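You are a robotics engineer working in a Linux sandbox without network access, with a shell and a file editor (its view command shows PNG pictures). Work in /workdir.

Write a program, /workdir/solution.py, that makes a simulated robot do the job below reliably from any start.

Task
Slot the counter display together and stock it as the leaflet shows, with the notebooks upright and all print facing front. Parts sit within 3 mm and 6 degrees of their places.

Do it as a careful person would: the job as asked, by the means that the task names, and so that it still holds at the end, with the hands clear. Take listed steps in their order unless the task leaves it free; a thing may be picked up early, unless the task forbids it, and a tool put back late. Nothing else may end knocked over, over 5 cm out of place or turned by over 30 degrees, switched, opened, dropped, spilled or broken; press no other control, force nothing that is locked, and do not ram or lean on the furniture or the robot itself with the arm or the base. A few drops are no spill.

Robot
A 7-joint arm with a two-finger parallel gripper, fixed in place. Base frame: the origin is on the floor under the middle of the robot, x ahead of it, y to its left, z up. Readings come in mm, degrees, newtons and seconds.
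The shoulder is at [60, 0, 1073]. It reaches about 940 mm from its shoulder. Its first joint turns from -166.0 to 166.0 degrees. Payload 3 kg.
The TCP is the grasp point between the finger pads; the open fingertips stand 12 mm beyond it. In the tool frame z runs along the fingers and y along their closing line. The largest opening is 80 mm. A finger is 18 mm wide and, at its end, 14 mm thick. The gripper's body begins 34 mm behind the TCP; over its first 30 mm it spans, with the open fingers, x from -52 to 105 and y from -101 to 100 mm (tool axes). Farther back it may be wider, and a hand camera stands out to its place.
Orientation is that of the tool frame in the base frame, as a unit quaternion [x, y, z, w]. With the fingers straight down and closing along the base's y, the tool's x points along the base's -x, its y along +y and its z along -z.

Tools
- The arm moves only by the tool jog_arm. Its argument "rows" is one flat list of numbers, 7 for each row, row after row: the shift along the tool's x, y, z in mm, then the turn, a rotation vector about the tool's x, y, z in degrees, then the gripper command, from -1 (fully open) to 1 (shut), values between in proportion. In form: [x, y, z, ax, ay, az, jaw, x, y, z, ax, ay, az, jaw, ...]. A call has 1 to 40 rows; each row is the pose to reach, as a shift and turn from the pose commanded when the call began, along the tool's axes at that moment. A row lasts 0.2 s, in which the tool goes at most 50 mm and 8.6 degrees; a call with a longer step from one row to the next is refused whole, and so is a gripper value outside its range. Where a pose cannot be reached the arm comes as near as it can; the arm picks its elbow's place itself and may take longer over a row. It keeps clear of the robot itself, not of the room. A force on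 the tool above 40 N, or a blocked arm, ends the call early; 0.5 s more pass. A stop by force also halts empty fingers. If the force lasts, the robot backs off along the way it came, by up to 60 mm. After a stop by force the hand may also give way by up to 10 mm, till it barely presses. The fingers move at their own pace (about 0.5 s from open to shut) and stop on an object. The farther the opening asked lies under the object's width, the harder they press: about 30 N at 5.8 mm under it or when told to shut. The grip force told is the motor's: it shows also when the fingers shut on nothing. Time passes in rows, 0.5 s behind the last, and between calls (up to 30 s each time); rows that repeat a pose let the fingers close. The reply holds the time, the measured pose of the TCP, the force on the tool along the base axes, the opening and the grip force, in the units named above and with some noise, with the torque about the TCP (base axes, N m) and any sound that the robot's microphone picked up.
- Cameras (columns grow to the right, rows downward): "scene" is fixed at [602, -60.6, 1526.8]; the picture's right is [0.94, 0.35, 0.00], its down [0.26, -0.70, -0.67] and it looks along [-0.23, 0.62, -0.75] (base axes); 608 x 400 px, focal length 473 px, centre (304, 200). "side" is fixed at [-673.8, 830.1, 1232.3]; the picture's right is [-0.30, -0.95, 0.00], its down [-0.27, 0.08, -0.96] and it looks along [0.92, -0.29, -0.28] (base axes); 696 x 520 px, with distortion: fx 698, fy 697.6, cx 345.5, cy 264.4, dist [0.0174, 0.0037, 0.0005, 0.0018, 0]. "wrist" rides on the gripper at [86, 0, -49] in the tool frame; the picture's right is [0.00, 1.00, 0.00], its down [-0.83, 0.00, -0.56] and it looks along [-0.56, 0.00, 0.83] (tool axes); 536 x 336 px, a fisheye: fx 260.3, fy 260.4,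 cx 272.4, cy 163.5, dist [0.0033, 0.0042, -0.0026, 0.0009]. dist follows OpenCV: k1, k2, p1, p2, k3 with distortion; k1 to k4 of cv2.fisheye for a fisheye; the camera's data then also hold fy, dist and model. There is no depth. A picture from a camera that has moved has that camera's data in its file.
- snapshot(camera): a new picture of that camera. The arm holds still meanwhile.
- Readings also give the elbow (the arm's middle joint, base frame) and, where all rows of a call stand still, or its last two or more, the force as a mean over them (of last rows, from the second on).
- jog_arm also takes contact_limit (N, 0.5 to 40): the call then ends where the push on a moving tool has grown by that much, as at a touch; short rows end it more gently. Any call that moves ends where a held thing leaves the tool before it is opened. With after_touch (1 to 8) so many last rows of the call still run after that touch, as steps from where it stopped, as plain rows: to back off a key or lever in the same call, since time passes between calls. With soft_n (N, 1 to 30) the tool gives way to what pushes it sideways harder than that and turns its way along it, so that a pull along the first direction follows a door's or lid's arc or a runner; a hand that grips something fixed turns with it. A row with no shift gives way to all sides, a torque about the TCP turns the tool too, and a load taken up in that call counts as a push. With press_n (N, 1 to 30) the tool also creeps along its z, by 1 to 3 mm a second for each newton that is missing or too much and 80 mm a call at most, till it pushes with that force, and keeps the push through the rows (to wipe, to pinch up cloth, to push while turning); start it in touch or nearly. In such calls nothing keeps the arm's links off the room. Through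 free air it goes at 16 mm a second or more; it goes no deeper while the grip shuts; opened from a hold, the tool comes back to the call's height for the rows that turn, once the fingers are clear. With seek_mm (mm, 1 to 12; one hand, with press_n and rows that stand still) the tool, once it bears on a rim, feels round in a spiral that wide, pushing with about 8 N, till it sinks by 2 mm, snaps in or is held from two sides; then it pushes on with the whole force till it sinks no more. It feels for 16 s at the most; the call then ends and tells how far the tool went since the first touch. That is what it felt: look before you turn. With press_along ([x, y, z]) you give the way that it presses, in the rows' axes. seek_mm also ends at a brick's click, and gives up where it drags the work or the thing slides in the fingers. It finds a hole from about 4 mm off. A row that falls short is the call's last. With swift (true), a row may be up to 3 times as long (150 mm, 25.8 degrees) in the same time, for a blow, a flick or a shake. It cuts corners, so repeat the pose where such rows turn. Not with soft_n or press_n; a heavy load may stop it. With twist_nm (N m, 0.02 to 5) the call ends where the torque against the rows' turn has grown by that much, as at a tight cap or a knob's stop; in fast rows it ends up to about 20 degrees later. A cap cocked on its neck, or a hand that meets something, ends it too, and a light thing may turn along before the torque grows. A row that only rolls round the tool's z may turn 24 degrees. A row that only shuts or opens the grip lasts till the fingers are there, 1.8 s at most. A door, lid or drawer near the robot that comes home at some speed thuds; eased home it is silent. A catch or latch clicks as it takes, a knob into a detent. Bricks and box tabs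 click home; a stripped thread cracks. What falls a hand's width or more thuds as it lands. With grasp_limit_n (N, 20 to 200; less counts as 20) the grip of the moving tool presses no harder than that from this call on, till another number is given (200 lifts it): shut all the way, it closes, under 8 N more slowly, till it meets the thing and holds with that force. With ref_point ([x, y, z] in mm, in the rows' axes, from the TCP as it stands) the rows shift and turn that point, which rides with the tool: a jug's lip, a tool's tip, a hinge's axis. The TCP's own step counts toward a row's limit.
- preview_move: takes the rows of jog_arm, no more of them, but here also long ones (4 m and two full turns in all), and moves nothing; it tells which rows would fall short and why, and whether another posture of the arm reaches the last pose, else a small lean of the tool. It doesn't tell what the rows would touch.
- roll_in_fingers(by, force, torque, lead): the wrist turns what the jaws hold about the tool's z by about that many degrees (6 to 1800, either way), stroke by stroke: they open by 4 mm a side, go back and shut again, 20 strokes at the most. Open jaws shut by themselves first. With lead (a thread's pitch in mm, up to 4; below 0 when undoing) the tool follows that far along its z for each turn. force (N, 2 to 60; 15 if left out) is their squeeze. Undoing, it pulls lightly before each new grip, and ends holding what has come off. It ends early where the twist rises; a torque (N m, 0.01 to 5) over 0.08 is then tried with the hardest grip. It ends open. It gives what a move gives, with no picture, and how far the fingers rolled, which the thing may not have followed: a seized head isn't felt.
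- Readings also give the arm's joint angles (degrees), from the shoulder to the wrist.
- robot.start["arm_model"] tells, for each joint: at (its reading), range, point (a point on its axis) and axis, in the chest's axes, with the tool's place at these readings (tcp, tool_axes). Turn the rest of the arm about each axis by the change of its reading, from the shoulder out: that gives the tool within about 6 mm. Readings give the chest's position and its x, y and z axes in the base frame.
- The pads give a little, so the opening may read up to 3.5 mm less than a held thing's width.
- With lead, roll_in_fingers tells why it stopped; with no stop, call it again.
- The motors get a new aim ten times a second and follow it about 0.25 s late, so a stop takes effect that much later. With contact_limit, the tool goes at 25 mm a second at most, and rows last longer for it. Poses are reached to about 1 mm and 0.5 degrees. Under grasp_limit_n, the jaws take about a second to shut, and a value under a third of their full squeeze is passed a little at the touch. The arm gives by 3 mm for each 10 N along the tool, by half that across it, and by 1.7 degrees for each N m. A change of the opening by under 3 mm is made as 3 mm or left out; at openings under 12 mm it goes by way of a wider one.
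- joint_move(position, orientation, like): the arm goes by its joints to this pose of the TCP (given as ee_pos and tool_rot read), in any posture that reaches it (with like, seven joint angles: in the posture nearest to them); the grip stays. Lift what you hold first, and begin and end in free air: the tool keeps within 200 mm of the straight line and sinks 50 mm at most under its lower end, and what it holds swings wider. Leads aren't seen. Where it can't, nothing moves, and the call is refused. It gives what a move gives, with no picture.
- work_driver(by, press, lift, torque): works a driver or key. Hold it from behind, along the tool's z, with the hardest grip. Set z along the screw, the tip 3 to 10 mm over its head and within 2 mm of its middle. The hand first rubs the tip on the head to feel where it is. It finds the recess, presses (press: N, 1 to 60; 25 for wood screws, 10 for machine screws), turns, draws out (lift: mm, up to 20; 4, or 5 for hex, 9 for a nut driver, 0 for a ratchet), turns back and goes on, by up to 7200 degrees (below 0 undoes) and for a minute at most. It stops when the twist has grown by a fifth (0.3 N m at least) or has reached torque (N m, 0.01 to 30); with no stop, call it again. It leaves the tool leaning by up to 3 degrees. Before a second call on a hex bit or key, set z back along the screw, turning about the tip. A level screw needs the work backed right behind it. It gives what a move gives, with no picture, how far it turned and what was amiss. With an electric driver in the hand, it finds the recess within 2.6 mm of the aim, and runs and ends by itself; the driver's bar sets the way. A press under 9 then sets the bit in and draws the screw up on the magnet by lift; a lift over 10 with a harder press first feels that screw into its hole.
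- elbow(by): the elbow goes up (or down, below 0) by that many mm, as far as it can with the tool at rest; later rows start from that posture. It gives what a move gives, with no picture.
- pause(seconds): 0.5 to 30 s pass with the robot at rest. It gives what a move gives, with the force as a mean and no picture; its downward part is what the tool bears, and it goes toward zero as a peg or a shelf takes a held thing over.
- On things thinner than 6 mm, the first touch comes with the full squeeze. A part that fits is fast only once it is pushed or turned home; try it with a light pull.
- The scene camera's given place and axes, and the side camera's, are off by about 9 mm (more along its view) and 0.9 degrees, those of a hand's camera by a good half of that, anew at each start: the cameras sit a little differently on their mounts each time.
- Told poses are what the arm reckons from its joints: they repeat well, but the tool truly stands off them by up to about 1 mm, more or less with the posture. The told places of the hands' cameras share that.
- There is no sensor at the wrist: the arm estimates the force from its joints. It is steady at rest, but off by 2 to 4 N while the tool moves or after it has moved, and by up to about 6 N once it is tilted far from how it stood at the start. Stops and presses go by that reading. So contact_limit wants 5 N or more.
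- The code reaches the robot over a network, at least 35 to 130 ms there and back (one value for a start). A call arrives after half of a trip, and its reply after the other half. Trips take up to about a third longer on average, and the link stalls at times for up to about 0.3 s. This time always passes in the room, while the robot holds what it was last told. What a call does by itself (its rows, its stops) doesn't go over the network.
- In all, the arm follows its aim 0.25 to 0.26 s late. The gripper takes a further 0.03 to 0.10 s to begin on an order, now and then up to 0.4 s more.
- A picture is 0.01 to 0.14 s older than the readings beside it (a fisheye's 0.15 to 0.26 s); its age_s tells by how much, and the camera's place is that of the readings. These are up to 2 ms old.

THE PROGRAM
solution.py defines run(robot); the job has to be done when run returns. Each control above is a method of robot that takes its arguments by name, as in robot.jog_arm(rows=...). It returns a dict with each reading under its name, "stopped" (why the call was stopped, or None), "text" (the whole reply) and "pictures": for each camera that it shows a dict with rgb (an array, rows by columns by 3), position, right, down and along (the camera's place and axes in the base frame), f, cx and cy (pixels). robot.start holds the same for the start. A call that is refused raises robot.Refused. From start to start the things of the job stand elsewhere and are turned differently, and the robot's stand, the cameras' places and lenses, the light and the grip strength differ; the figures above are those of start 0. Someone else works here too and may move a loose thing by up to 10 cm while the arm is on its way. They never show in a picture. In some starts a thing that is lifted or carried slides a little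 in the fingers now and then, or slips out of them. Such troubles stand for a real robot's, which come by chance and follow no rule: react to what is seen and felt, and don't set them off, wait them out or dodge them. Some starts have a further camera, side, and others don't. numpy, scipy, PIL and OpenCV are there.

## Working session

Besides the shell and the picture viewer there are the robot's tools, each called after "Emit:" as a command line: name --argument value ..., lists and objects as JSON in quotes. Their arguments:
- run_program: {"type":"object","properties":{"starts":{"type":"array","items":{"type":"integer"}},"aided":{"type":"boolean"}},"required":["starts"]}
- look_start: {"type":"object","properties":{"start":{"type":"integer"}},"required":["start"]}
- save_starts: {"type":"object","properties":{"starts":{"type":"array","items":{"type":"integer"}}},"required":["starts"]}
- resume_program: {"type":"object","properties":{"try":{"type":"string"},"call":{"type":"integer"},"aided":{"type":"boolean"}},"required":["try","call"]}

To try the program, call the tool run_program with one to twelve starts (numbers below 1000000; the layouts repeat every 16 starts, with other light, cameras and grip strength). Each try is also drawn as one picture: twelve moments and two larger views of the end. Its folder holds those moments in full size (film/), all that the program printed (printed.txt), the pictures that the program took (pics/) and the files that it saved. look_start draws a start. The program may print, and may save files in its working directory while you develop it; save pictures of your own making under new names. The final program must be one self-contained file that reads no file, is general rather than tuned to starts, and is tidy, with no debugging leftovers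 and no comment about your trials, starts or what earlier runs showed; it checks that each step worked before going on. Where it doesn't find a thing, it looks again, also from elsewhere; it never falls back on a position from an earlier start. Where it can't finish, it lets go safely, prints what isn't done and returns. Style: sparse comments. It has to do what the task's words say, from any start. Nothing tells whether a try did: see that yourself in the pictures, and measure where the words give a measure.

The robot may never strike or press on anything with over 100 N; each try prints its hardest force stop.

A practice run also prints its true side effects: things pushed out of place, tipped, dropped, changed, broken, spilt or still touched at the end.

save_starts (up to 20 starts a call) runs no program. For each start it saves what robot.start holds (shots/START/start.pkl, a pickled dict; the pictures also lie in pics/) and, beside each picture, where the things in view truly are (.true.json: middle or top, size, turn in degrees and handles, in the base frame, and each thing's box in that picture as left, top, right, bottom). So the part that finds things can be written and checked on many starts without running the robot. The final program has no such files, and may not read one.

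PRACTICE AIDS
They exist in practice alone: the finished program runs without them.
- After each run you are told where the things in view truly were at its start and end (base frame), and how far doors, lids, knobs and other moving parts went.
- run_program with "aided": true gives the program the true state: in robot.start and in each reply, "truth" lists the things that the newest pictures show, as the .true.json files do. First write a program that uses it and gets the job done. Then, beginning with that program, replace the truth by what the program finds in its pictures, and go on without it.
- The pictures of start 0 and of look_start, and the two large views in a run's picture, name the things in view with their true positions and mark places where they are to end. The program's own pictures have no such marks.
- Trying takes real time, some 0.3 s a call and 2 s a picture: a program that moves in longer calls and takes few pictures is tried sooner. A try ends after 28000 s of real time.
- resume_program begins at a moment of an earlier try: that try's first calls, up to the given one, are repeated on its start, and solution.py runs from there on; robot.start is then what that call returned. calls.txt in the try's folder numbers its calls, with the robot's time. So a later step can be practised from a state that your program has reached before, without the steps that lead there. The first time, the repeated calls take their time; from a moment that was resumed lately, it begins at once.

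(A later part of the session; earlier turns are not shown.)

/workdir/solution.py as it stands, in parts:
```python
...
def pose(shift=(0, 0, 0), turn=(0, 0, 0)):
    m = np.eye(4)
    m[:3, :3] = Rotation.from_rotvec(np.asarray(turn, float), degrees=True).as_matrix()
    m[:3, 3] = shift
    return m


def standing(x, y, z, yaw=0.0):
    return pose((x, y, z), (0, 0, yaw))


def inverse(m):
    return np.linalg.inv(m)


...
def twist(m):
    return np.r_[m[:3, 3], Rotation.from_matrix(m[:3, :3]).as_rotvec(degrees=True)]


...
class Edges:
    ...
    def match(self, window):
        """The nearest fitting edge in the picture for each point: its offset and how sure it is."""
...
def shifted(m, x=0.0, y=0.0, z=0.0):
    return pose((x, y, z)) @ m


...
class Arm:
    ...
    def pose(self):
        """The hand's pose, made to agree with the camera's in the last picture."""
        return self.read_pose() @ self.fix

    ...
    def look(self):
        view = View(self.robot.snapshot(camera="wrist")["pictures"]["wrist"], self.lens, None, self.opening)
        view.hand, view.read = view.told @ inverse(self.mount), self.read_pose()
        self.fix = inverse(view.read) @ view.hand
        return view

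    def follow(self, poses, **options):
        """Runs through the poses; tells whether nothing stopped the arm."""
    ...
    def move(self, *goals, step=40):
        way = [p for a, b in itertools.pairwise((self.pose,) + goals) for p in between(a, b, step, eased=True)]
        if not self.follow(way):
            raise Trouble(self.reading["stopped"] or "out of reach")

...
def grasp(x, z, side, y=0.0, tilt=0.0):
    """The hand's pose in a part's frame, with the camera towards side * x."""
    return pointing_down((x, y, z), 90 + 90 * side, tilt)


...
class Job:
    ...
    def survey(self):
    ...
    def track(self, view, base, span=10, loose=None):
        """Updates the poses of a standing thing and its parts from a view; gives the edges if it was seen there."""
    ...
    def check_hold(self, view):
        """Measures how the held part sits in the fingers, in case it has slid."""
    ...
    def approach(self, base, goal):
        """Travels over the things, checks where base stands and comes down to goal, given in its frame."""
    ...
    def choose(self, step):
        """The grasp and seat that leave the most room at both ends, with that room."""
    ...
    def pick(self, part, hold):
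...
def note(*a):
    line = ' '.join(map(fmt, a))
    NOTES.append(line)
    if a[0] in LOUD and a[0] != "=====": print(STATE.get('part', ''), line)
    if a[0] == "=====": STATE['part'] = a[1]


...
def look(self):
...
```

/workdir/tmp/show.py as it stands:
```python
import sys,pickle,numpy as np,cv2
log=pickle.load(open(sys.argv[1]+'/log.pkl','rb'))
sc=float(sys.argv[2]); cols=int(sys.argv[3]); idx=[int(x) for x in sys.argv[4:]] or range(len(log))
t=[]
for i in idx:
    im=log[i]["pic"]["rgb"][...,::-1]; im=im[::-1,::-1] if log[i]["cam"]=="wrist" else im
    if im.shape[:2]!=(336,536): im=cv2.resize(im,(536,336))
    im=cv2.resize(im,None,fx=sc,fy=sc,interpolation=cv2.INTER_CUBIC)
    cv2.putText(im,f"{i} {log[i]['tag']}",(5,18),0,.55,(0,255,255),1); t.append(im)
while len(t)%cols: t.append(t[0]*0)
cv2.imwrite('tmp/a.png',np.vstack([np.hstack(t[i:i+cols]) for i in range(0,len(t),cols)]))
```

```bash
cd /workdir/dev; cat p5_job.py; cat build.py hooks.txt lib.py
```

```text
# ---------------------------------------------------------------- the job

CLEAR = TABLE + 285
FLAT = (5, 5, 0, 0, 0, 3)
UNSURE = (2, 1.5, 3, 2, 1.5, 1)
IN_PLANE = np.array([1, 0, 1, 0, 1, 0])


class Step:
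    """Where a part goes, how high above that it is still free, and how it may be held."""

    def __init__(self, part, base, seat, entry, grasps, play=(1.2, 0.45), meshes=0, turnable=False):
        self.part, self.base, self.entry, self.grasps = part, base, entry, grasps
        self.play, self.meshes = play, meshes
        self.seats = [seat] + [seat @ standing(0, 0, 0, 180)] * turnable


def grasp(x, z, side, y=0.0, tilt=0.0):
    """The hand's pose in a part's frame, with the camera towards side * x."""
    return pointing_down((x, y, z), 90 + 90 * side, tilt)


def board_grasps(board, depth):
    return [grasp(30 * side, board.corners[:, 2].max() - depth, side) for side in (1, -1)]


def leaflet_steps(scene):
    plinth, steps = scene.plinth, []
    for side, x in zip(scene.sides, (-SLOT_X, SLOT_X)):
        steps.append(Step(side, plinth, standing(x, SLOT_Y, 8, 90), 14, [grasp(20, 100, s) for s in (1, -1)]))
    for board, y, entry, depth in zip(scene.boards, (-PITCH, 0, PITCH), (68, 94, 104), (5.5, 5.5, 10)):
        steps.append(Step(board, plinth, standing(0, SLOT_Y + y, PLINTH_TOP), entry, board_grasps(board, depth),
                          (0.9, 0.9), 24, turnable=True))
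    steps.append(Step(scene.divider, plinth, standing(0, SLOT_Y, 42, 90), 80, [grasp(15, 96, s) for s in (1, -1)], (0.9, 0.9), 19))
    books = {book.name.split()[0]: book for book in scene.notebooks}
    for colour, x, row in (("green", 45, 0), ("red", -45, 0), ("blue", -45, 1), ("black", 45, 1)):
        seat = standing(x, SLOT_Y + PITCH * (row - 0.5), (PLINTH_TOP, 52)[row])
        steps.append(Step(books[colour], plinth, seat, (116, 98)[row], [grasp(2, (107, 114)[row], s) for s in (1, -1)], (1.5, 1.2)))
    steps.append(Step(scene.header, plinth, standing(0, HOLE_Y, 8), 14,
                      [grasp(40 * s, 226, s, -POST_Y) for s in (1, -1)], (1.5, 1.5)))
    return steps


class Job:
    def __init__(self, robot):
        self.robot, self.arm, self.scene = robot, Arm(robot), Scene()
        self.steps = leaflet_steps(self.scene)
        self.dragged, self.held, self.done = {}, None, []

    # ------------------------------------------------------------ looking

    def overview(self, azimuth, r=520):
        self.rise()
        self.arm.move(pointing_down(polar(azimuth, r, max(TABLE + 390, self.height())), azimuth, -10))
        return self.arm.look()

    def survey(self):
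        scene, fixed = self.scene, self.robot.start["pictures"]["scene"]
        eye, along = np.array(fixed["position"]), np.array(fixed["along"])
        middle = bearing(eye + along * (TABLE - eye[2]) / along[2])
        self.arm.grip(80)
        views = [self.overview(middle + turn) for turn in (30, 0, -30)]
        further = [(middle + turn, r) for turn, r in ((-60, 520), (60, 520), (15, 620), (-15, 420), (95, 520), (-95, 520))]
        for base in scene.bases:
            while not find(scene, views[-4:], base, calibrated=base is not scene.plinth):
                if further:
                    azimuth, r = further.pop(0)
                    views.append(self.overview(np.clip(azimuth, -150, 150), r))
                elif base is scene.leaflet:
                    break
                else:
                    raise Trouble(f"the {base.name} was not found")
            if base is scene.plinth:
                self.calibrate()
            note("found", base.name, twist(base.local)[[0, 1, 5]] if base.local is not None else None)  #D

    def calibrate(self):
        """Finds how the camera sits on the hand from pictures of the plinth and the fingers taken all round."""
        scene, arm, plinth = self.scene, self.arm, self.scene.plinth
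        for _ in range(3):
            centre, shots = plinth.world[:3, 3], []
            for turn, back, z in ((-85, 40, 310), (0, 0, 400), (85, 40, 310), (175, -20, 310)):
                yaw = bearing(centre) + turn
                arm.move(pulled_in(pointing_down(carry(standing(*centre, yaw), (-back, 0, z)), yaw, -8)))
                shots.append(arm.look())
            error = np.mean([twist(inverse(v.read @ arm.mount) @ v.told) for v in shots], 0)
            arm.mount = arm.mount @ pose(error[:3], error[3:])
            for view in shots:
                view.hand = view.told @ inverse(arm.mount)
            freedom = {plinth: FLAT, arm.lens: MOUNT}
            refine(scene, shots, freedom, (8, 6, 4, 3, 2, 1))
            sets = refine(scene, shots, freedom, (5, 4, 3, 2, 1, 0.7), also=[scene.hand])
            note("lens", twist(arm.lens.local), [(e.support(plinth), e.support(scene.hand)) for e in sets])  #D
            if min(edges.support(plinth) for edges in sets) > 0.62:
                return
            arm.lens.local = np.eye(4)
            find(scene, shots[-1:], plinth, calibrated=False)
        raise Trouble("the plinth was lost from sight")

    def track(self, view, base, span=10, loose=None):
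        """Updates the poses of a standing thing and its parts from a view; gives the edges if it was seen there."""
        group = self.scene.group(base)
        before = [body.local for body in group]
        freedom = {body: FLAT if body is base else UNSURE if body is loose else body.play for body in group}
        for reach in (0, span):
            if reach:
                search(self.scene, view, base, (reach, reach, 0, 0, 0, reach / 2))
            edges, = refine(self.scene, [view], freedom, (3, 2, 1, 0.7))
            note("track", base.name, twist(inverse(before[0]) @ base.local)[[0, 1, 5]], edges.support(), len(edges.uv), [edges.support(b) for b in edges.bodies])  #D
            if edges.support() > 0.58:
                return edges
            for body, local in zip(group, before):
                body.local = local

    def locate(self, base):
        """Checks from above where a thing stands, and looks for it if it has been moved."""
        view = self.arm.look()
        if self.held:
            self.check_hold(view)
        if self.track(view, base):
            return
        note("trouble", "moved?", base.name)  #D
        if find(self.scene, [view], base):
            return
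        centre = base.world[:3, 3]
        for turn, r in ((0, -90), (10, -150), (-10, -30)):
            if find(self.scene, [self.overview(bearing(centre) + turn, min(radius(centre) + r, 660))], base):
                return
        raise Trouble(f"the {base.name} was not found")

    def check_grip(self):
        if not 2 < self.arm.opening < 10:
            raise Dropped(f"the {self.held.name} has left the fingers")

    def check_hold(self, view):
        """Measures how the held part sits in the fingers, in case it has slid."""
        part, scene = self.held, self.scene
        self.check_grip()
        before, pivot = part.local, carry(inverse(part.local), (0, 0, 0))
        fits = [(Edges(scene, view, [part], 3).support() + 0.12, before)]
        for wide in (False, True):
            part.put(scene.hand, before)
            if wide:
                search(scene, view, part, (6, 0, 14, 0, 10, 0), pivot, 40)
                part.rest = part.local
            edges, = refine(scene, [view], {part: (3, 0, 3, 0, 2, 0)}, (3, 1.5, 1), pivot)
            fits.append((edges.support() - 0.08 * wide, part.local))
        part.put(scene.hand, max(fits, key=lambda fit: fit[0])[1])
        note("slide" if part.local is not before else "hold", [(f, twist(pose(-pivot) @ inverse(before) @ m @ pose(pivot))[[0, 2, 4]]) for f, m in fits], self.arm.opening)  #D

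    # ------------------------------------------------------------ ways

    def cloud(self, without=None):
        things = [b for b in self.scene.known() if b is not without and not b.within(self.scene.hand)]
        points = np.vstack([carry(b.world, b.skin) for b in things] + [np.zeros((0, 3))])
        return points[points[:, 2] > TABLE + 15]

    def load(self):
        return self.held and (self.held, self.held.local)

    def height(self, load=None):
        """The hand's height for travelling above everything."""
        load = load or self.load()
        if not load:
            return CLEAR + 50
        hang = carry(load[1], load[0].corners)[:, 2].max()
        return max(CLEAR + 50, hang + (TABLE + 205 if load[0] is self.scene.header else CLEAR))

    def rise(self):
        here = self.arm.pose
        if here[2, 3] < self.height() - 15:
            way, gap = way_out(here, self.height(), self.cloud(), self.load())
            self.arm.move(*(way[1:] or [pulled_in(shifted(here, z=self.height() - here[2, 3]))]), step=30)

    def approach(self, base, goal):
        """Travels over the things, checks where base stands and comes down to goal, given in its frame."""
        self.rise()
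        for _ in range(3):
            planned = base.world @ goal
            way, gap = way_out(planned, self.height(), self.cloud(), self.load())
            self.arm.move(way[-1] if len(way) > 1 else pulled_in(shifted(planned, z=self.height() - planned[2, 3])))
            self.locate(base)
            if np.linalg.norm((base.world @ goal - planned)[:3, 3]) < 12:
                break
        way, gap = way_out(base.world @ goal, self.height(), self.cloud(), self.load())
        note("way", len(way), gap)  #D
        if gap < -1:
            raise Trouble(f"no clear way to the {base.name}")
        self.arm.move(*way[::-1], step=25)

    def lift_for(self, part):
        """How far a part must be raised to be free of where it stands."""
        if part.parent is self.scene.plinth:
            return next(s.entry for s in self.steps if s.part is part) + 8
        return 42 if part is self.scene.header else 25

    def opening_for(self, part):
        return 18 if part in self.scene.notebooks else 13

    def above(self, part, hold):
        """The hand's pose, in the part's frame, with the fingertips just clear of its top."""
        return shifted(hold, z=part.corners[:, 2].max() - hold[2, 3] + 19)

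    def pick_clearance(self, part, hold):
        cloud, hand, load = self.cloud(part), part.world @ hold, (part, inverse(hold))
        clear, lifted = part.world @ self.above(part, hold), shifted(hand, z=self.lift_for(part))
        gap = way_clearance([hand, clear, lifted], cloud)
        if gap > -20:
            gap = min(gap, way_out(clear, self.height(), cloud)[1], way_out(lifted, self.height(load), cloud, load)[1])
        return gap

    def place_clearance(self, step, seat, hold):
        cloud, hand, load = self.cloud(step.part), step.base.world @ seat @ hold, (step.part, inverse(hold))
        hover = shifted(hand, z=step.entry + 12)
        gap = way_clearance([hand, hover], cloud)
        return min(gap, way_out(hover, self.height(load), cloud, load)[1]) if gap > -20 else gap

    def choose(self, step):
        """The grasp and seat that leave the most room at both ends, with that room."""
        options = []
        for rank, hold in enumerate(step.grasps):
            pick = self.pick_clearance(step.part, hold)
            for seat in step.seats:
                gaps = pick, self.place_clearance(step, seat, hold)
                options.append((min(*gaps, 9) + 0.01 * min(gaps[1], 9) - 0.5 * rank, gaps, hold, seat))
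            if max(o[0] for o in options) > 9 - 0.5 * (rank + 1):
                break
        note("choose", step.part.name, [o[1] for o in options])  #D
        return max(options, key=lambda o: o[0])[1:]

    # ------------------------------------------------------------ handling

    def pick(self, part, hold):
        arm, base = self.arm, part.parent
        arm.grip(self.opening_for(part) + 6 * (base is not self.scene.plinth))
        self.approach(base, part.local @ self.above(part, hold))
        if not self.track(arm.look(), base, 5):
            raise Trouble(f"the {base.name} is not where it was")
        note("part", offset(part))  #D
        arm.move(part.world @ self.above(part, hold), step=10)
        if not arm.feel(part.world @ hold):
            raise Trouble(f"the fingers met something at the {part.name}")
        arm.grip(0)
        if not 2 < arm.opening < 10:
            arm.grip(self.opening_for(part))
            raise Trouble(f"the {part.name} was missed")
        lift, taken = self.lift_for(part), twist(inverse(part.world) @ arm.pose @ inverse(hold))
        note("taken", taken, arm.reading["grasp_force"], arm.reading["joint angles"])  #D
        taken = twist(inverse(hold) @ inverse(part.world) @ arm.pose) * IN_PLANE
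        part.put(self.scene.hand, inverse(hold @ pose(taken[:3], taken[3:])))
        self.held = part
        arm.move(shifted(arm.pose, z=lift), step=8)
        self.check_hold(arm.look())

    def aim(self, frame, foot):
        """The hand's pose that brings the held part's foot to a point in frame; a slight tilt is left as it is."""
        part, here = self.held, self.arm.pose
        goal = frame @ inverse(part.local)
        if np.linalg.norm(twist(inverse(goal) @ here)[3:]) < 0.55:
            goal[:3, :3] = here[:3, :3]
        return shifted(goal, *(carry(frame, foot) - carry(goal, part.local[:3, 3])))

    def insert(self, step, seat):
        """Lowers the held part onto its seat, feeling round where it sticks; tells whether it got there."""
        arm, part, frame = self.arm, self.held, step.base.world @ seat
        across = [(0, 1), (0, -1), (0, 2), (0, -2)]
        along = [(1, 0), (-1, 0), (2, 0), (-2, 0)]
        further = [(0, 0), (1, 1), (-1, -1), (1, -1), (-1, 1), (0, 3), (0, -3)]
        centre, aside, left, lowest, start = None, np.zeros(2), [], np.inf, step.entry + 4
        while True:
            arm.feel(*[self.aim(frame, (*aside, z)) for z in (start, -4)])
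            self.check_grip()
            foot = carry(inverse(frame) @ arm.pose, part.local[:3, 3])
            note("insert", aside, foot, twist(inverse(frame) @ arm.pose @ part.local)[3:], arm.reading["wrist_force"])  #D
            if foot[2] < 6:
                return True
            if foot[2] < lowest - 4:
                inside = foot[2] < step.entry - 6
                centre, lowest = np.where(inside, foot[:2], aside), foot[2]
                left = along + across + further if foot[2] < step.meshes else across + along + further
            if not left:
                return False
            aside, start = centre + np.multiply(left.pop(0), step.play), foot[2] + 6
            arm.move(shifted(arm.pose, z=4), step=4)

    def place(self, step, seat):
        arm, part, base = self.arm, self.held, step.base
        hover = (0, 0, step.entry + 12)
        self.approach(base, seat @ pose(hover) @ inverse(part.local))
        for _ in range(3):
            for _ in range(3):
                view = arm.look()
                self.check_hold(view)
                if not self.track(view, base, 5):
                    raise Trouble(f"the {base.name} is not where it was")
< truncated lines 298-306 >
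...rouble(f"the {part.name} does not go in")

    def release(self, base, seat):
        arm, part = self.arm, self.held
        hold = inverse(part.local)
        arm.grip(self.opening_for(part))
        part.put(base, seat)
        self.held = None
        arm.move(shifted(arm.pose, z=self.above(part, hold)[2, 3] - hold[2, 3] + 6), step=8)

    def look_at(self, part):
        """Takes a picture of a standing part's face from nearby."""
        arm, cloud, here = self.arm, self.cloud(), self.arm.pose
        front = -part.world[:3, 1]
        ways = [[here, shifted(here, z=up), shifted(here, *(side * 55 * front + (0, 0, up)))]
                for up in (25, 60, 100) for side in (1, -1)]
        way = next((w for w in ways if way_clearance(w, cloud, enough=8) > 8), None)
        if way:
            arm.move(*way[1:], step=25)
        else:
            self.rise()
        return arm.look()

    def is_seated(self, step):
        part = step.part
        edges = self.track(self.look_at(part), step.base, 5, loose=part)
        off = offset(part, (part.corners.min(0) + part.corners.max(0)) / 2)
        note("seated", off, edges and edges.support(part))  #D
        return edges and edges.support(part) > 0.4 and np.linalg.norm(off[:2]) < 8 and off[2] < 3 and np.linalg.norm(off[3:]) < 6

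    def handle(self, base, goal):
        """The hold, on the plinth's riser or a holder's rails, with most room for sliding it to goal; and that room."""
        if base is self.scene.plinth:
            holds = [grasp(x * side, 42, side, -4.5) for x in (-20, 20) for side in (1, -1)]
        else:
            holds = [grasp(x, 23, side, y) for y in (-90, -35) for x in (0, -70, 70) for side in (1, -1)]
        start, gaps = base.local, np.full(len(holds), 10.0)
        for base.local in (goal, start):
            cloud = self.cloud()
            for k, hold in enumerate(holds):
                hand = base.world @ hold
                gaps[k] = min(gaps[k], way_clearance([hand, shifted(hand, z=40)], cloud, enough=0))
                if gaps[k] > 0:
                    gaps[k] = min(gaps[k], way_out(shifted(hand, z=40), self.height(), cloud)[1])
        return holds[gaps.argmax()], gaps.max()

    def drag(self, base, goal):
        """Slides the plinth or a holder over the table."""
        arm, width = self.arm, 10 if base is self.scene.plinth else 21
        hold, gap = self.handle(base, goal)
        note("drag", base.name, (goal - base.local)[:2, 3], twist(hold), gap)  #D
        if gap < 1:
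            raise Trouble(f"there is no room to move the {base.name}")
        arm.grip(width + 15)
        self.approach(base, shifted(hold, z=40))
        if not self.track(arm.look(), base, 5):
            raise Trouble(f"the {base.name} is not where it was")
        arm.move(base.world @ shifted(hold, z=26), step=10)
        try:
            if not arm.feel(base.world @ hold):
                raise Trouble(f"the fingers met something at the {base.name}")
            arm.grip(0)
            if not -4 < arm.opening - width < 2:
                raise Trouble(f"the {base.name} was missed")
            self.dragged.setdefault(base, base.local)
            hold = inverse(base.world) @ arm.pose
            arrived = arm.feel(goal @ hold, force=20)
            moved = arm.pose @ inverse(hold)
            base.local = standing(*moved[:2, 3], TABLE, heading(moved))
            note("drag", arrived, arm.reading["wrist_force"], arm.opening)  #D
        finally:
            arm.grip(width + 15)
            arm.move(shifted(arm.pose, z=40), step=10)
        self.locate(base)

    def may_slide(self, base, goal):
        others = np.vstack([carry(b.world, b.skin) for b in self.scene.known() if not (b.within(base) or b is self.scene.hand)])
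        others = others[others[:, 2] < TABLE + 140] * (1, 1, 0)
        size = base.corners.max(0) * (1, 1, 0) + (0, 0, 50)
        gaps = [box_distance(carry(inverse(base.local + (goal - base.local) * share), others) * (1, 1, 0), -size, size)
                for share in (0, 0.3, 0.6, 1)]
        return min(gaps[1:]) > min(gaps[0], 6)

    def make_room(self, step):
        """Draws the part's holder nearer, or slides something a little aside, so that the step has room."""
        scene = self.scene
        moves = list(itertools.product([step.part.parent], range(25, 146, 20), (0, 25, -25, 50, -50)))
        nudges = list(itertools.product(scene.bases[:3], (25, 45), range(0, 360, 30)))
        for base, distance, turn in moves + nudges if self.choose(step)[0][0] < 1.5 else nudges:
            start, a = base.local, np.radians(bearing(base.local[:3, 3]) + turn)
            way = -np.array([np.cos(a), np.sin(a)])
            goal = shifted(start, *distance * way)
            if not self.may_slide(base, goal):
                continue
            base.local = shifted(goal, *-4 * way)
            free = min(self.choose(step)[0]) > 1.5
            base.local = start
            if free and self.handle(base, goal)[1] > 2:
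                return self.drag(base, goal)

    def transfer(self, step):
        if not self.held:
            gaps, hold, _ = self.choose(step)
            if min(gaps) < 1.5:
                self.make_room(step)
                gaps, hold, _ = self.choose(step)
            if min(gaps) < 0:
                raise Trouble(f"there is no room to move the {step.part.name}")
            self.pick(step.part, hold)
        hold = inverse(step.part.local)
        self.place(step, max(step.seats, key=lambda seat: self.place_clearance(step, seat, hold)))
        if not self.is_seated(step):
            note("trouble", "not seated")  #D

    def retry(self, action, *arguments):
        for tries_left in (3, 2, 1, 0):
            try:
                return action(*arguments)
            except Trouble as trouble:
                note("trouble", str(trouble))  #D
                if isinstance(trouble, Dropped) or not tries_left:
                    raise

    def bring_forward(self, board):
        """Moves the board from under the header's sign to the front groove, holding it aslant by an end."""
        grasps = [grasp(end * x, 86, side * end, tilt=side * tilt)
                  for x, tilt in ((85, 32), (88, 40)) for side in (1, -1) for end in (1, -1)]
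        self.retry(self.transfer, Step(board, board.parent, standing(0, -90, 8), 16, grasps))

    def install(self, step):
        scene, part = self.scene, step.part
        note("=====", part.name, self.arm.reading["t"])  #D
        if part is scene.boards[2] and part.parent is scene.board_holder and part.local[1, 3] > 0:
            self.bring_forward(part)
        self.retry(self.transfer, step)
        self.done.append(part)

    def put_holders_back(self):
        for holder, where in self.dragged.items():
            if holder is not self.scene.plinth and np.linalg.norm((holder.local - where)[:3, 3]) > 30:
                self.retry(self.drag, holder, where)

    def run(self):
        try:
            self.survey()
            for step in self.steps:
                self.install(step)
            self.put_holders_back()
        except Trouble as trouble:
            print("Stopped:", trouble)
            for _ in range(2):  #D
                self.arm.look()  #D
                self.robot.pause(seconds=1)  #D
            self.robot.snapshot(camera="scene")  #D
        self.rise()
        for step in self.steps:
            if step.part not in self.done:
                print("Not done:", step.part.name)


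def run(robot):
    Job(robot).run()
import sys,os,re
D=os.path.dirname(os.path.abspath(__file__))
s=''.join(open(D+'/'+f).read() for f in sorted(os.listdir(D)) if re.match(r'p\d_.*\.py$',f))
if sys.argv[1:]==['final']:
    s=''.join(l for l in s.splitlines(True) if not l.rstrip().endswith('#D'))
else: s+=open(D+'/hooks.txt').read()
compile(s,'solution.py','exec')
open('/workdir/solution.py','w').write(s); print(len(s.splitlines()),'lines')


# ================================================================ dev hooks
import pickle, time


def fmt(a):
    if isinstance(a, str) or a is None: return str(a)
    if isinstance(a, (float, np.floating)): return '%.2f' % a
    if isinstance(a, (list, tuple, np.ndarray)): return '[' + ' '.join(fmt(x) for x in a) + ']'
    return str(a)


NOTES, SHOTS, STATE = [], [], {}
LOUD = ("=====", "TRUTH", "trouble", "slide", "drag", "end", "stop!")


def note(*a):
    line = ' '.join(map(fmt, a))
    NOTES.append(line)
    if a[0] in LOUD and a[0] != "=====": print(STATE.get('part', ''), line)
    if a[0] == "=====": STATE['part'] = a[1]


TRUE_NAMES = {"plinth": "display plinth", "header": "header sign"}


def truth_check(job, truth):
    T = truth['things'] if isinstance(truth, dict) else truth
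    out = []
    for b in job.scene.known():
        name = TRUE_NAMES.get(b.name, "display notebook" if "notebook" in b.name else b.name)
        mine = [t for t in T if t['name'] == name]
        if not mine or b.name == "leaflet" or b.parent is job.scene.hand and job.scene.hand.local is None: continue
        mid = (b.corners.min(0) + b.corners.max(0)) / 2
        if "notebook" in b.name: mid[0] = 0
        c = carry(b.world, mid)
        t = min(mine, key=lambda t: np.linalg.norm(t['centre'] - c))
        d = (t['centre'] - c) @ b.world[:3, :3]
        if len(mine) < (4 if "notebook" in name else 2 if "side" in name else 1) and np.linalg.norm(d) > 40: continue
        key = id(b)
        if np.linalg.norm(d - STATE.get(key, 0)) > 2.5:
            STATE[key] = d
            out.append('%s off %s tilt %s' % (b.name, fmt(d.round(1)), t.get('tilt')))
    if out: note("TRUTH", len(SHOTS) - 1, '; '.join(out))


class Spy:
    def __init__(self, robot):
        self._r, self.start, self.Refused, self.n = robot, robot.start, robot.Refused, 0

    def __getattr__(self, name):
        f = getattr(self._r, name)

        def call(**k):
            r = f(**k)
            self.n += 1
            self.last = r
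            if 'heard' in r['text']: note("heard", self.n, [l for l in r['text'].split('\n') if 'heard' in l])
            return r
        return call


_look, _run = Arm.look, run


def look(self):
    view = _look(self)
    job, r = STATE['job'], self.robot.last
    job.scene.set_hand(view.hand, view.opening)
    bodies = job.scene.bases + job.scene.parts + [job.scene.hand]
    pic = dict(r['pictures']['wrist'])
    pic['rgb'] = cv2.imencode('.png', pic['rgb'])[1]
    SHOTS.append(dict(pic=pic, hand=view.hand, opening=view.opening, lens=self.lens.local, truth=r.get('truth'), call=self.robot.n,
                      state=[(bodies.index(b.parent) if b.parent else None, b.local, b.rest) for b in bodies], reading={k: v for k, v in self.reading.items() if k not in ('pictures', 'truth', 'text')}))
    note("look", len(SHOTS) - 1, "call", self.robot.n, "t", self.reading['t'], view.hand[:3, 3])
    if r.get('truth') and STATE.get('part'): truth_check(job, r['truth'])
    return view


Arm.look = look


def run(robot):
    job = STATE['job'] = Job(Spy(robot))
    t = time.time()
    try:
        job.run()
    finally:
        note("end", job.robot.n, "calls", len(SHOTS), "pictures", job.arm.reading['t'], "s; real", time.time() - t, "cpu", time.process_time())
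        open('notes.txt', 'w').write('\n'.join(NOTES) + '\n')
        pickle.dump(SHOTS, open('shots.pkl', 'wb'))
import pickle,os,sys,time
D=os.path.dirname(os.path.abspath(__file__))
for f in sorted(os.listdir(D)):
    if f[0]=='p' and f[1].isdigit() and f.endswith('.py'): exec(compile(open(D+'/'+f).read(),f,'exec'))
np.set_printoptions(precision=2,suppress=True,linewidth=200)
def load(d): return pickle.load(open('/workdir/runs/'+d+'/log.pkl','rb'))
def things(l):
    T=l['truth']; return T['things'] if isinstance(T,dict) else T
def hand_of(l):
    m=np.eye(4); m[:3,:3]=Rotation.from_quat(l['q']).as_matrix(); m[:3,3]=l['p']; return m
def set_truth(sc,T):
    for t in T:
        c=t['centre']; P=standing(c[0],c[1],TABLE,t['yaw'])
        if t['name']=='display plinth': sc.plinth.local=P
        if t['name']=='divider': sc.book_holder.local=P@standing(0,35,0)
        if t['name']=='medium cross board': sc.board_holder.local=P@standing(0,35,0)
def draw(view,e,sc=3,crop=None,found=True):
    im=cv2.resize(view.image.astype(np.uint8)[...,::-1],None,fx=sc,fy=sc,interpolation=cv2.INTER_CUBIC)
    if e is not None:
        f,s=e.match(1.0); sh=e.shifts()
        for uv,n,a,b,c in zip(e.uv,e.normal,f,s,sh):
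            p=(uv+n*c+.5)*sc-.5
            col=(0,255,0) if b>.25 and abs(a-c)<.9 else (0,0,255)
            cv2.circle(im,(int(p[0]*16),int(p[1]*16)),16,col,-1,cv2.LINE_AA,4)
    im=im[::-1,::-1]
    if crop: im=im[crop[1]*sc:crop[3]*sc,crop[0]*sc:crop[2]*sc]
    return np.ascontiguousarray(im)
def montage(ims,cols,name='/workdir/tmp/a.png'):
    h=max(i.shape[0] for i in ims); w=max(i.shape[1] for i in ims)
    ims=[np.pad(i,((0,h-i.shape[0]),(0,w-i.shape[1]),(0,0))) for i in ims]
    while len(ims)%cols: ims.append(ims[0]*0)
    cv2.imwrite(name,np.vstack([np.hstack(ims[i:i+cols]) for i in range(0,len(ims),cols)]))
def unproject(v,uv):
    q=(uv-v.centre)/v.focal; r=np.linalg.norm(q,axis=1)+1e-9; a=r.copy()
    for _ in range(4): a=r/np.polyval(list(v.dist[::-1])+[1],a**2)
    return np.c_[q/r[:,None]*np.sin(a)[:,None],np.cos(a)]@v.camera[:3,:3].T
RUNS=[d for d in sorted(os.listdir('/workdir/runs')) if d[:3] in('006','007') and os.path.exists('/workdir/runs/'+d+'/log.pkl')]
DEBUG=True
def fmt(a):
    if isinstance(a,str) or a is None: return str(a)
    if isinstance(a,(float,np.floating)): return '%.2f'%a
    if isinstance(a,(list,tuple,np.ndarray)): return '['+' '.join(fmt(x) for x in a)+']'
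    return str(a)
def note(*a):
    if DEBUG: print(*map(fmt,a))
_S={}
def shots(run):
    import glob
    if run not in _S: _S[run]=pickle.load(open(glob.glob('/workdir/runs/'+run+'*/shots.pkl')[0] if '_' not in run else '/workdir/runs/'+run+'/shots.pkl','rb'))
    return _S[run]
def replay(run,i,sc=None,lens=None):
    s=shots(run)[i]; sc=sc or Scene(); L=lens or Lens(); L.local=s['lens'].copy()
    pic=dict(s['pic']); pic['rgb']=cv2.imdecode(pic['rgb'],1)
    B=sc.bases+sc.parts+[sc.hand]
    for b,(p,l,*r) in zip(B,s['state']): b.parent=None if p is None else B[p]; b.local=l; b.rest=r[0] if r else b.rest
    v=View(pic,L,s['hand'],s['opening']); v.truth=s['truth']; sc.set_hand(v.hand,v.opening)
    return sc,v
def true_off(sc,v,b):
    T=v.truth['things'] if isinstance(v.truth,dict) else v.truth
    name={"plinth":"display plinth","header":"header sign"}.get(b.name,"display notebook" if "notebook" in b.name else b.name)
    mine=[t for t in T if t['name']==name]
    if not mine: return np.full(3,np.nan)
    mid=(b.corners.min(0)+b.corners.max(0))/2
    if 'notebook' in b.name: mid[0]=0
    c=carry(b.world,mid); t=min(mine,key=lambda t:np.linalg.norm(t['centre']-c))
    return t['centre']-c
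class J0(Job):
    def __init__(s,sc): s.scene=sc
```

```bash
cd /workdir/dev; sed -n 290,312p p5_job.py; ls /workdir/runs; ls /workdir/runs | tail -14; cat show.py; cat /workdir/start0/pics/000_scene.true.json 2>/dev/null | head -50; ls /workdir/shots | head -30
```

```text
        hover = (0, 0, step.entry + 12)
        self.approach(base, seat @ pose(hover) @ inverse(part.local))
        for _ in range(3):
            for _ in range(3):
                view = arm.look()
                self.check_hold(view)
                if not self.track(view, base, 5):
                    raise Trouble(f"the {base.name} is not where it was")
                error = twist(inverse(base.world @ seat @ pose(hover)) @ part.world)
                note("hover", error)  #D
                if np.linalg.norm(error[:2]) < 2.5 and np.linalg.norm(error[3:]) < 1.5:
                    break
                arm.move(self.aim(base.world @ seat, hover), step=6)
            if self.insert(step, seat):
                return self.release(base, seat)
            arm.move(self.aim(base.world @ seat, hover), step=6)
        raise Trouble(f"the {part.name} does not go in")

    def release(self, base, seat):
        arm, part = self.arm, self.held
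        hold = inverse(part.local)
        arm.grip(self.opening_for(part))
        part.put(base, seat)
002_start6
003_start6
004_start14
005_start1
006_start10
006_start4
006_start5
006_start7
006_start8
006_start9
007_start1000
007_start1001
007_start1002
007_start1004
007_start1005
007_start1006
007_start2017
007_start2020
008_start1
009_start1
009_start14
009_start3
009_start5
010_start1
010_start5
011_start1005
011_start16
011_start18
011_start19
011_start20
011_start22
011_start23
011_start24
011_start27
011_start28
011_start30
011_start41
010_start1
010_start5
011_start1005
011_start16
011_start18
011_start19
011_start20
011_start22
011_start23
011_start24
011_start27
011_start28
011_start30
011_start41
# show.py RUN i[,i..] [raw] : pictures with the model's edges
from lib import *
import lib; lib.DEBUG=False
run=sys.argv[1]; ims=[]; ii=[int(i) for i in sys.argv[2].split(',')]; k=3 if len(ii)==1 else 2 if len(ii)<5 else 1
for i in ii:
    sc,v=replay(run,i)
    if 'fit' in sys.argv:
        b=min([b for b in sc.bases[:3] if b.local is not None],key=lambda b:np.linalg.norm(b.world[:2,3]-v.hand[:2,3])); refine(sc,[v],{b:FLAT})
    e=None if 'raw' in sys.argv else Edges(sc,v,[b for b in sc.known() if b is not sc.hand],3)
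    im=draw(v,e,k); cv2.putText(im,str(i),(5,20),0,.7,(0,255,255),2); ims.append(im)
montage(ims,1 if len(ii)==1 else 2 if len(ii)<5 else 3)
0
1
10
11
12
13
14
15
2
3
4
5
6
7
8
9
```

View /workdir/start0/pics/000_scene.png

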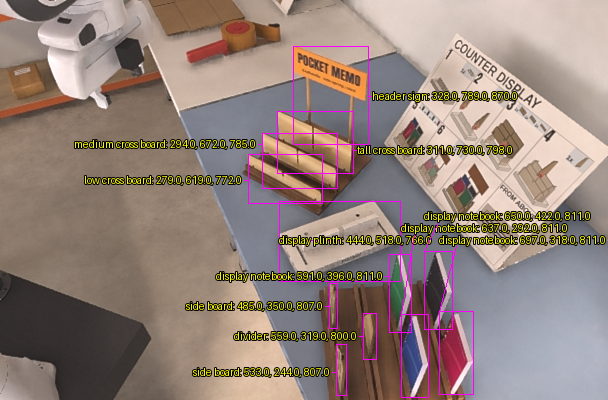

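```bash
cd /workdir/runs; for s in 16 28 30; do echo "== $s"; grep -n -E "^(slide|trouble|heard|TRUTH|stop .*left)" 011_start$s/notes.txt | cut -c1-260 | grep -E "slide|trouble|heard|left|side board off \[[-0-9. ]*(1[0-9]|2[0-9])\.|tall cross board off \[[-0-9. ]*(1[0-9]|2[0-9])\." | head -8; done; ls 011_start41; tail -12 011_start41/calls.txt | cut -c1-200; tail -8 011_start41/printed.txt | cut -c1-300
```

```text
== 16
33:TRUTH 11 side board off [2.20 1.20 -12.50] tilt 1
152:trouble the side board does not go in
157:stop stopped in row 15: the held thing left the tool; the commanded pose is now the measured one [378.00 463.50 891.10] [0.70 1.40 1.30]
158:trouble stopped in row 15: the held thing left the tool; the commanded pose is now the measured one
161:trouble the side board has left the fingers
== 28
73:TRUTH 18 side board off [6.60 0.80 -21.80] tilt 5
76:TRUTH 19 side board off [7.50 0.20 -26.40] tilt 6
89:trouble stopped in row 4: the force on the tool passed its limit at 52 N (the readings are from after the stop); the commanded pose is now the measured one
91:TRUTH 22 side board off [7.80 -0.30 -22.10] tilt 7
132:TRUTH 24 side board off [11.10 -0.40 -22.20] tilt 10
218:trouble the side board does not go in
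220:TRUTH 26 side board off [15.70 -0.40 -21.00] tilt 14
263:TRUTH 28 side board off [20.00 0.10 -20.20] tilt 18
== 30
226:TRUTH 40 tall cross board off [0.60 1.20 -19.30] tilt 0
227:slide [[0.18 [0.00 0.00 -0.00]] [0.11 [-1.83 -3.26 -0.93]] [0.53 [-0.85 -16.35 -1.46]]] 2.90
230:slide [[0.62 [0.00 0.00 0.00]] [0.73 [-3.18 -2.16 1.46]] [0.64 [-1.74 -6.30 3.80]]] 2.90
312:slide [[0.75 [0.00 0.00 0.00]] [0.80 [4.31 2.76 -0.30]] [0.69 [4.06 2.88 -0.66]]] 2.90
calls.txt
film
film.png
notes.txt
pics
printed.txt
shots.pkl
solution.py
54 101.1 s jog_arm
55 104.3 s jog_arm
56 104.4 s snapshot
57 106.0 s jog_arm
58 107.2 s jog_arm
59 108.3 s jog_arm
60 108.4 s snapshot
61 108.5 s snapshot
62 110.1 s pause
63 110.2 s snapshot
64 111.8 s pause
65 111.9 s snapshot
Not done: tall cross board
Not done: divider
Not done: green notebook
Not done: red notebook
Not done: blue notebook
Not done: black notebook
Not done: header
side board end 65 calls 20 pictures 108.30 s; real 158.20 cpu 15.24
```

```bash
cd /workdir/dev; cat > build.py <<'E'
import sys,os,re
D=os.path.dirname(os.path.abspath(__file__))
s=''.join(open(D+'/'+f).read() for f in sorted(os.listdir(D)) if re.match(r'p\d_.*\.py$',f))
if sys.argv[1:]==['final']:
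    s=''.join(l for l in s.splitlines(True) if not l.rstrip().endswith('#D'))
else:
    s+=open(D+'/hooks.txt').read()
    for f in sys.argv[1:]: s+='\n'+open(D+'/'+f).read()
compile(s,'solution.py','exec')
open('/workdir/solution.py','w').write(s); print(len(s.splitlines()),'lines')
E
sed -i 's/^LOUD = .*/LOUD = ("=====", "trouble", "slide", "end", "stop!")/' hooks.txt
cat > x1.txt <<'E'
def raw(self, rows, **k):
    self.arm.reading = r = self.robot.jog_arm(rows=[float(v) for row in rows for v in (*row, 1)], **k)
    return r


def x_run(self):
    self.survey()
    arm, step = self.arm, self.steps[0]
    step.grasps = [grasp(8, 88, s) for s in (1, -1)]
    gaps, hold, seat = self.choose(step)
    note("X gaps", gaps)
    self.pick(step.part, hold)
    part, base = step.part, step.base
    hover = (0, 0, 26)
    self.approach(base, seat @ pose(hover) @ inverse(part.local))
    def state(tag):
        t = twist(inverse(frame) @ arm.pose @ part.local)
        note("X", tag, t, arm.reading["wrist_force"], arm.reading["t"], (arm.reading["stopped"] or "")[:70])
    for method in ("seek", "wiggle", "tilt"):
        for off in ((0, 0.9, 0), (0, -1.2, 0), (1, 1.5, 0.7), (-1, -0.8, -0.7)):
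            view = arm.look()
            self.check_hold(view)
            before = base.local
            self.track(view, base, 5)
            note("X =====", method, off, "plinth moved", twist(inverse(before) @ base.local)[[0, 1, 5]])
            frame = base.world @ seat
            wrong = frame @ standing(off[0], off[1], 0, off[2])
            at = lambda x, y, z, b=0: wrong @ pose((x, y, z), (b, 0, 0)) @ inverse(part.local)
            if method == "seek":
                arm.move(at(0, 0, 17), step=4)
                arm.follow([at(0, 0, 17 - k) for k in range(1, 8)], contact_limit=5)
                state("touch")
                r = raw(self, [[0] * 6] * 2, press_n=8, seek_mm=3)
                note("X", r["text"][:600].replace("\n", " | "))
                state("sought")
            elif method == "wiggle":
                arm.move(at(0, 0, 17), step=4)
                arm.follow([at(0, 2.2 * np.sin(k * np.pi / 4), 15.5 - k * 0.12) for k in range(38)], contact_limit=9)
                state("wiggled")
            else:
                b = 8
                arm.move(at(0, 1, 17, -b), step=4)
                arm.follow([at(0, 1, 17 - k, -b) for k in range(1, 5)] + [at(0, 1 - k * 0.5, 12.5, -b) for k in range(1, 8)], contact_limit=9)
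                state("tilted")
                arm.follow([at(0, -2.5, 12.5 - k / 8, -b + k) for k in range(1, b + 1)], contact_limit=9)
                state("upright")
            here = arm.pose
            arm.follow([shifted(here, z=-k) for k in range(1, 16)], contact_limit=6)
            state("down")
            arm.move(shifted(arm.pose, z=26 - twist(inverse(frame) @ arm.pose @ part.local)[2]), step=6)
    arm.look()


Job.run = x_run
E
python build.py x1.txt
```

```text
1422 lines
```

Emit:
run_program --starts '[19,20,22]' --aided true

```text
start 19: the program ran to its end; ended at 234 s after 100 calls; force stops 0; side effects: display side0 is still touched; picture: runs/012_start19/film.png
truly, at the start (base frame, mm): display plinth middle [556.0, 527.0, 766.0], turned 120.0 degrees; side board middle [618.0, 272.0, 807.0], turned -42.0 degrees; side board middle [704.0, 194.0, 807.0], turned -42.0 degrees; low cross board middle [289.0, 637.0, 772.0], turned -16.0 degrees; medium cross board middle [304.0, 690.0, 785.0], turned -16.0 degrees; tall cross board middle [320.0, 747.0, 798.0], turned -16.0 degrees; divider middle [698.0, 273.0, 800.0], turned -42.0 degrees; display notebook middle [825.0, 327.0, 811.0], turned -42.0 degrees; display notebook middle [697.0, 356.0, 811.0], turned -42.0 degrees; display notebook middle [781.0, 279.0, 811.0], turned -42.0 degrees; display notebook middle [740.0, 404.0, 811.0], turned -42.0 degrees; header sign middle [337.0, 807.0, 870.0], turned -16.0 degrees; book holder middle [722.0, 299.0, 752.0], turned -42.0 degrees
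truly, at the end (base frame, mm): display plinth middle [553.0, 531.0, 766.0], turned 120.0 degrees; side board middle [611.0, 464.0, 837.0], turned -151.0 degrees; side board middle [704.0, 194.0, 807.0], turned -42.0 degrees; low cross board middle [289.0, 637.0, 772.0], turned -16.0 degrees; medium cross board middle [304.0, 690.0, 785.0], turned -16.0 degrees; tall cross board middle [320.0, 747.0, 798.0], turned -16.0 degrees; divider middle [698.0, 274.0, 800.0], turned -42.0 degrees; display notebook middle [825.0, 328.0, 811.0], turned -42.0 degrees; display notebook middle [699.0, 354.0, 811.0], turned -43.0 degrees; display notebook middle [781.0, 279.0, 811.0], turned -42.0 degrees; display notebook middle [740.0, 404.0, 811.0], turned -42.0 degrees; header sign middle [337.0, 807.0, 870.0], turned -16.0 degrees; leaflet middle [759.0, 625.0, 873.0], turned -46.0 degrees; book holder middle [722.0, 299.0, 752.0], turned -42.0 degrees; board holder middle [314.0, 723.0, 760.0], turned -16.0 degrees
 slide [[0.46 [-0.00 -0.00 -0.00]] [0.93 [3.41 0.00 -2.38]] [0.81 [3.94 -0.06 -4.42]]] 4.10
 slide [[0.76 [-0.00 -0.00 -0.00]] [0.89 [-1.97 0.06 2.32]] [0.81 [-1.99 0.05 2.31]]] 4.10
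 slide [[0.77 [-0.00 -0.00 0.00]] [0.80 [-1.23 -3.83 3.13]] [0.79 [-0.94 1.54 3.84]]] 4.10
 end 100 calls 24 pictures 233.40 s; real 407.72 cpu 13.59

start 20: the program ran to its end; ended at 234 s after 100 calls; force stops 0; side effects: display side0 is still touched; picture: runs/012_start20/film.png
truly, at the start (base frame, mm): display plinth middle [352.0, 520.0, 766.0], turned -138.0 degrees; side board middle [506.0, 305.0, 807.0], turned -53.0 degrees; side board middle [576.0, 213.0, 807.0], turned -53.0 degrees; low cross board middle [83.0, 663.0, 772.0], turned -50.0 degrees; medium cross board middle [125.0, 698.0, 785.0], turned -50.0 degrees; tall cross board middle [171.0, 736.0, 798.0], turned -50.0 degrees; divider middle [585.0, 292.0, 800.0], turned -53.0 degrees; display notebook middle [719.0, 322.0, 811.0], turned -53.0 degrees; display notebook middle [599.0, 374.0, 811.0], turned -53.0 degrees; display notebook middle [668.0, 283.0, 811.0], turned -53.0 degrees; display notebook middle [651.0, 413.0, 811.0], turned -53.0 degrees; header sign middle [219.0, 776.0, 870.0], turned -50.0 degrees; book holder middle [613.0, 313.0, 752.0], turned -53.0 degrees
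truly, at the end (base frame, mm): display plinth middle [349.0, 518.0, 766.0], turned -138.0 degrees; side board middle [400.0, 590.0, 834.0], turned -48.0 degrees; side board middle [576.0, 213.0, 807.0], turned -53.0 degrees; low cross board middle [83.0, 663.0, 772.0], turned -50.0 degrees; medium cross board middle [125.0, 698.0, 785.0], turned -50.0 degrees; tall cross board middle [171.0, 736.0, 798.0], turned -50.0 degrees; divider middle [585.0, 292.0, 800.0], turned -53.0 degrees; display notebook middle [719.0, 322.0, 811.0], turned -53.0 degrees; display notebook middle [599.0, 374.0, 811.0], turned -53.0 degrees; display notebook middle [668.0, 283.0, 811.0], turned -53.0 degrees; display notebook middle [651.0, 413.0, 811.0], turned -53.0 degrees; header sign middle [219.0, 776.0, 870.0], turned -50.0 degrees; leaflet middle [606.0, 804.0, 873.0], turned -51.0 degrees; board holder middle [152.0, 720.0, 760.0], turned -50.0 degrees; book holder middle [613.0, 313.0, 752.0], turned -53.0 degrees
 slide [[0.63 [0.00 -0.00 -0.00]] [0.66 [2.77 0.96 -0.47]] [0.58 [2.98 1.03 -0.47]]] 4.00
 end 100 calls 24 pictures 234.20 s; real 400.89 cpu 13.86

start 22: the program ran to its end; ended at 251 s after 100 calls; force stops 0; side effects: display side0 is still touched; picture: runs/012_start22/film.png
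truly, at the start (base frame, mm): display plinth middle [435.0, 553.0, 766.0], turned -97.0 degrees; side board middle [528.0, 344.0, 807.0], turned -40.0 degrees; side board middle [617.0, 270.0, 807.0], turned -40.0 degrees; low cross board middle [184.0, 687.0, 772.0], turned -29.0 degrees; medium cross board middle [211.0, 735.0, 785.0], turned -29.0 degrees; tall cross board middle [240.0, 788.0, 798.0], turned -29.0 degrees; divider middle [607.0, 349.0, 800.0], turned -40.0 degrees; display notebook middle [731.0, 409.0, 811.0], turned -40.0 degrees; display notebook middle [602.0, 432.0, 811.0], turned -40.0 degrees; display notebook middle [690.0, 359.0, 811.0], turned -40.0 degrees; display notebook middle [644.0, 482.0, 811.0], turned -40.0 degrees; header sign middle [269.0, 842.0, 870.0], turned -29.0 degrees; book holder middle [630.0, 376.0, 752.0], turned -40.0 degrees
truly, at the end (base frame, mm): display plinth middle [429.0, 545.0, 766.0], turned -97.0 degrees; side board middle [425.0, 635.0, 833.0], turned -7.0 degrees; side board middle [617.0, 270.0, 807.0], turned -40.0 degrees; low cross board middle [184.0, 687.0, 772.0], turned -29.0 degrees; medium cross board middle [211.0, 735.0, 785.0], turned -29.0 degrees; tall cross board middle [240.0, 788.0, 798.0], turned -29.0 degrees; divider middle [607.0, 349.0, 800.0], turned -40.0 degrees; display notebook middle [731.0, 409.0, 811.0], turned -40.0 degrees; display notebook middle [602.0, 432.0, 811.0], turned -40.0 degrees; display notebook middle [690.0, 359.0, 811.0], turned -40.0 degrees; display notebook middle [643.0, 482.0, 811.0], turned -40.0 degrees; header sign middle [269.0, 842.0, 870.0], turned -29.0 degrees; leaflet middle [568.0, 847.0, 873.0], turned -54.0 degrees; board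 holder middle [228.0, 766.0, 760.0], turned -29.0 degrees; book holder middle [630.0, 376.0, 752.0], turned -40.0 degrees
 slide [[0.81 [-0.00 0.00 0.00]] [0.84 [-3.66 -0.85 0.62]] [0.79 [-1.22 0.64 6.20]]] 3.90
 slide [[0.76 [-0.00 0.00 0.00]] [0.77 [-1.86 0.70 2.82]] [0.81 [2.08 1.14 9.56]]] 3.90
 end 100 calls 24 pictures 250.60 s; real 457.24 cpu 13.99
```

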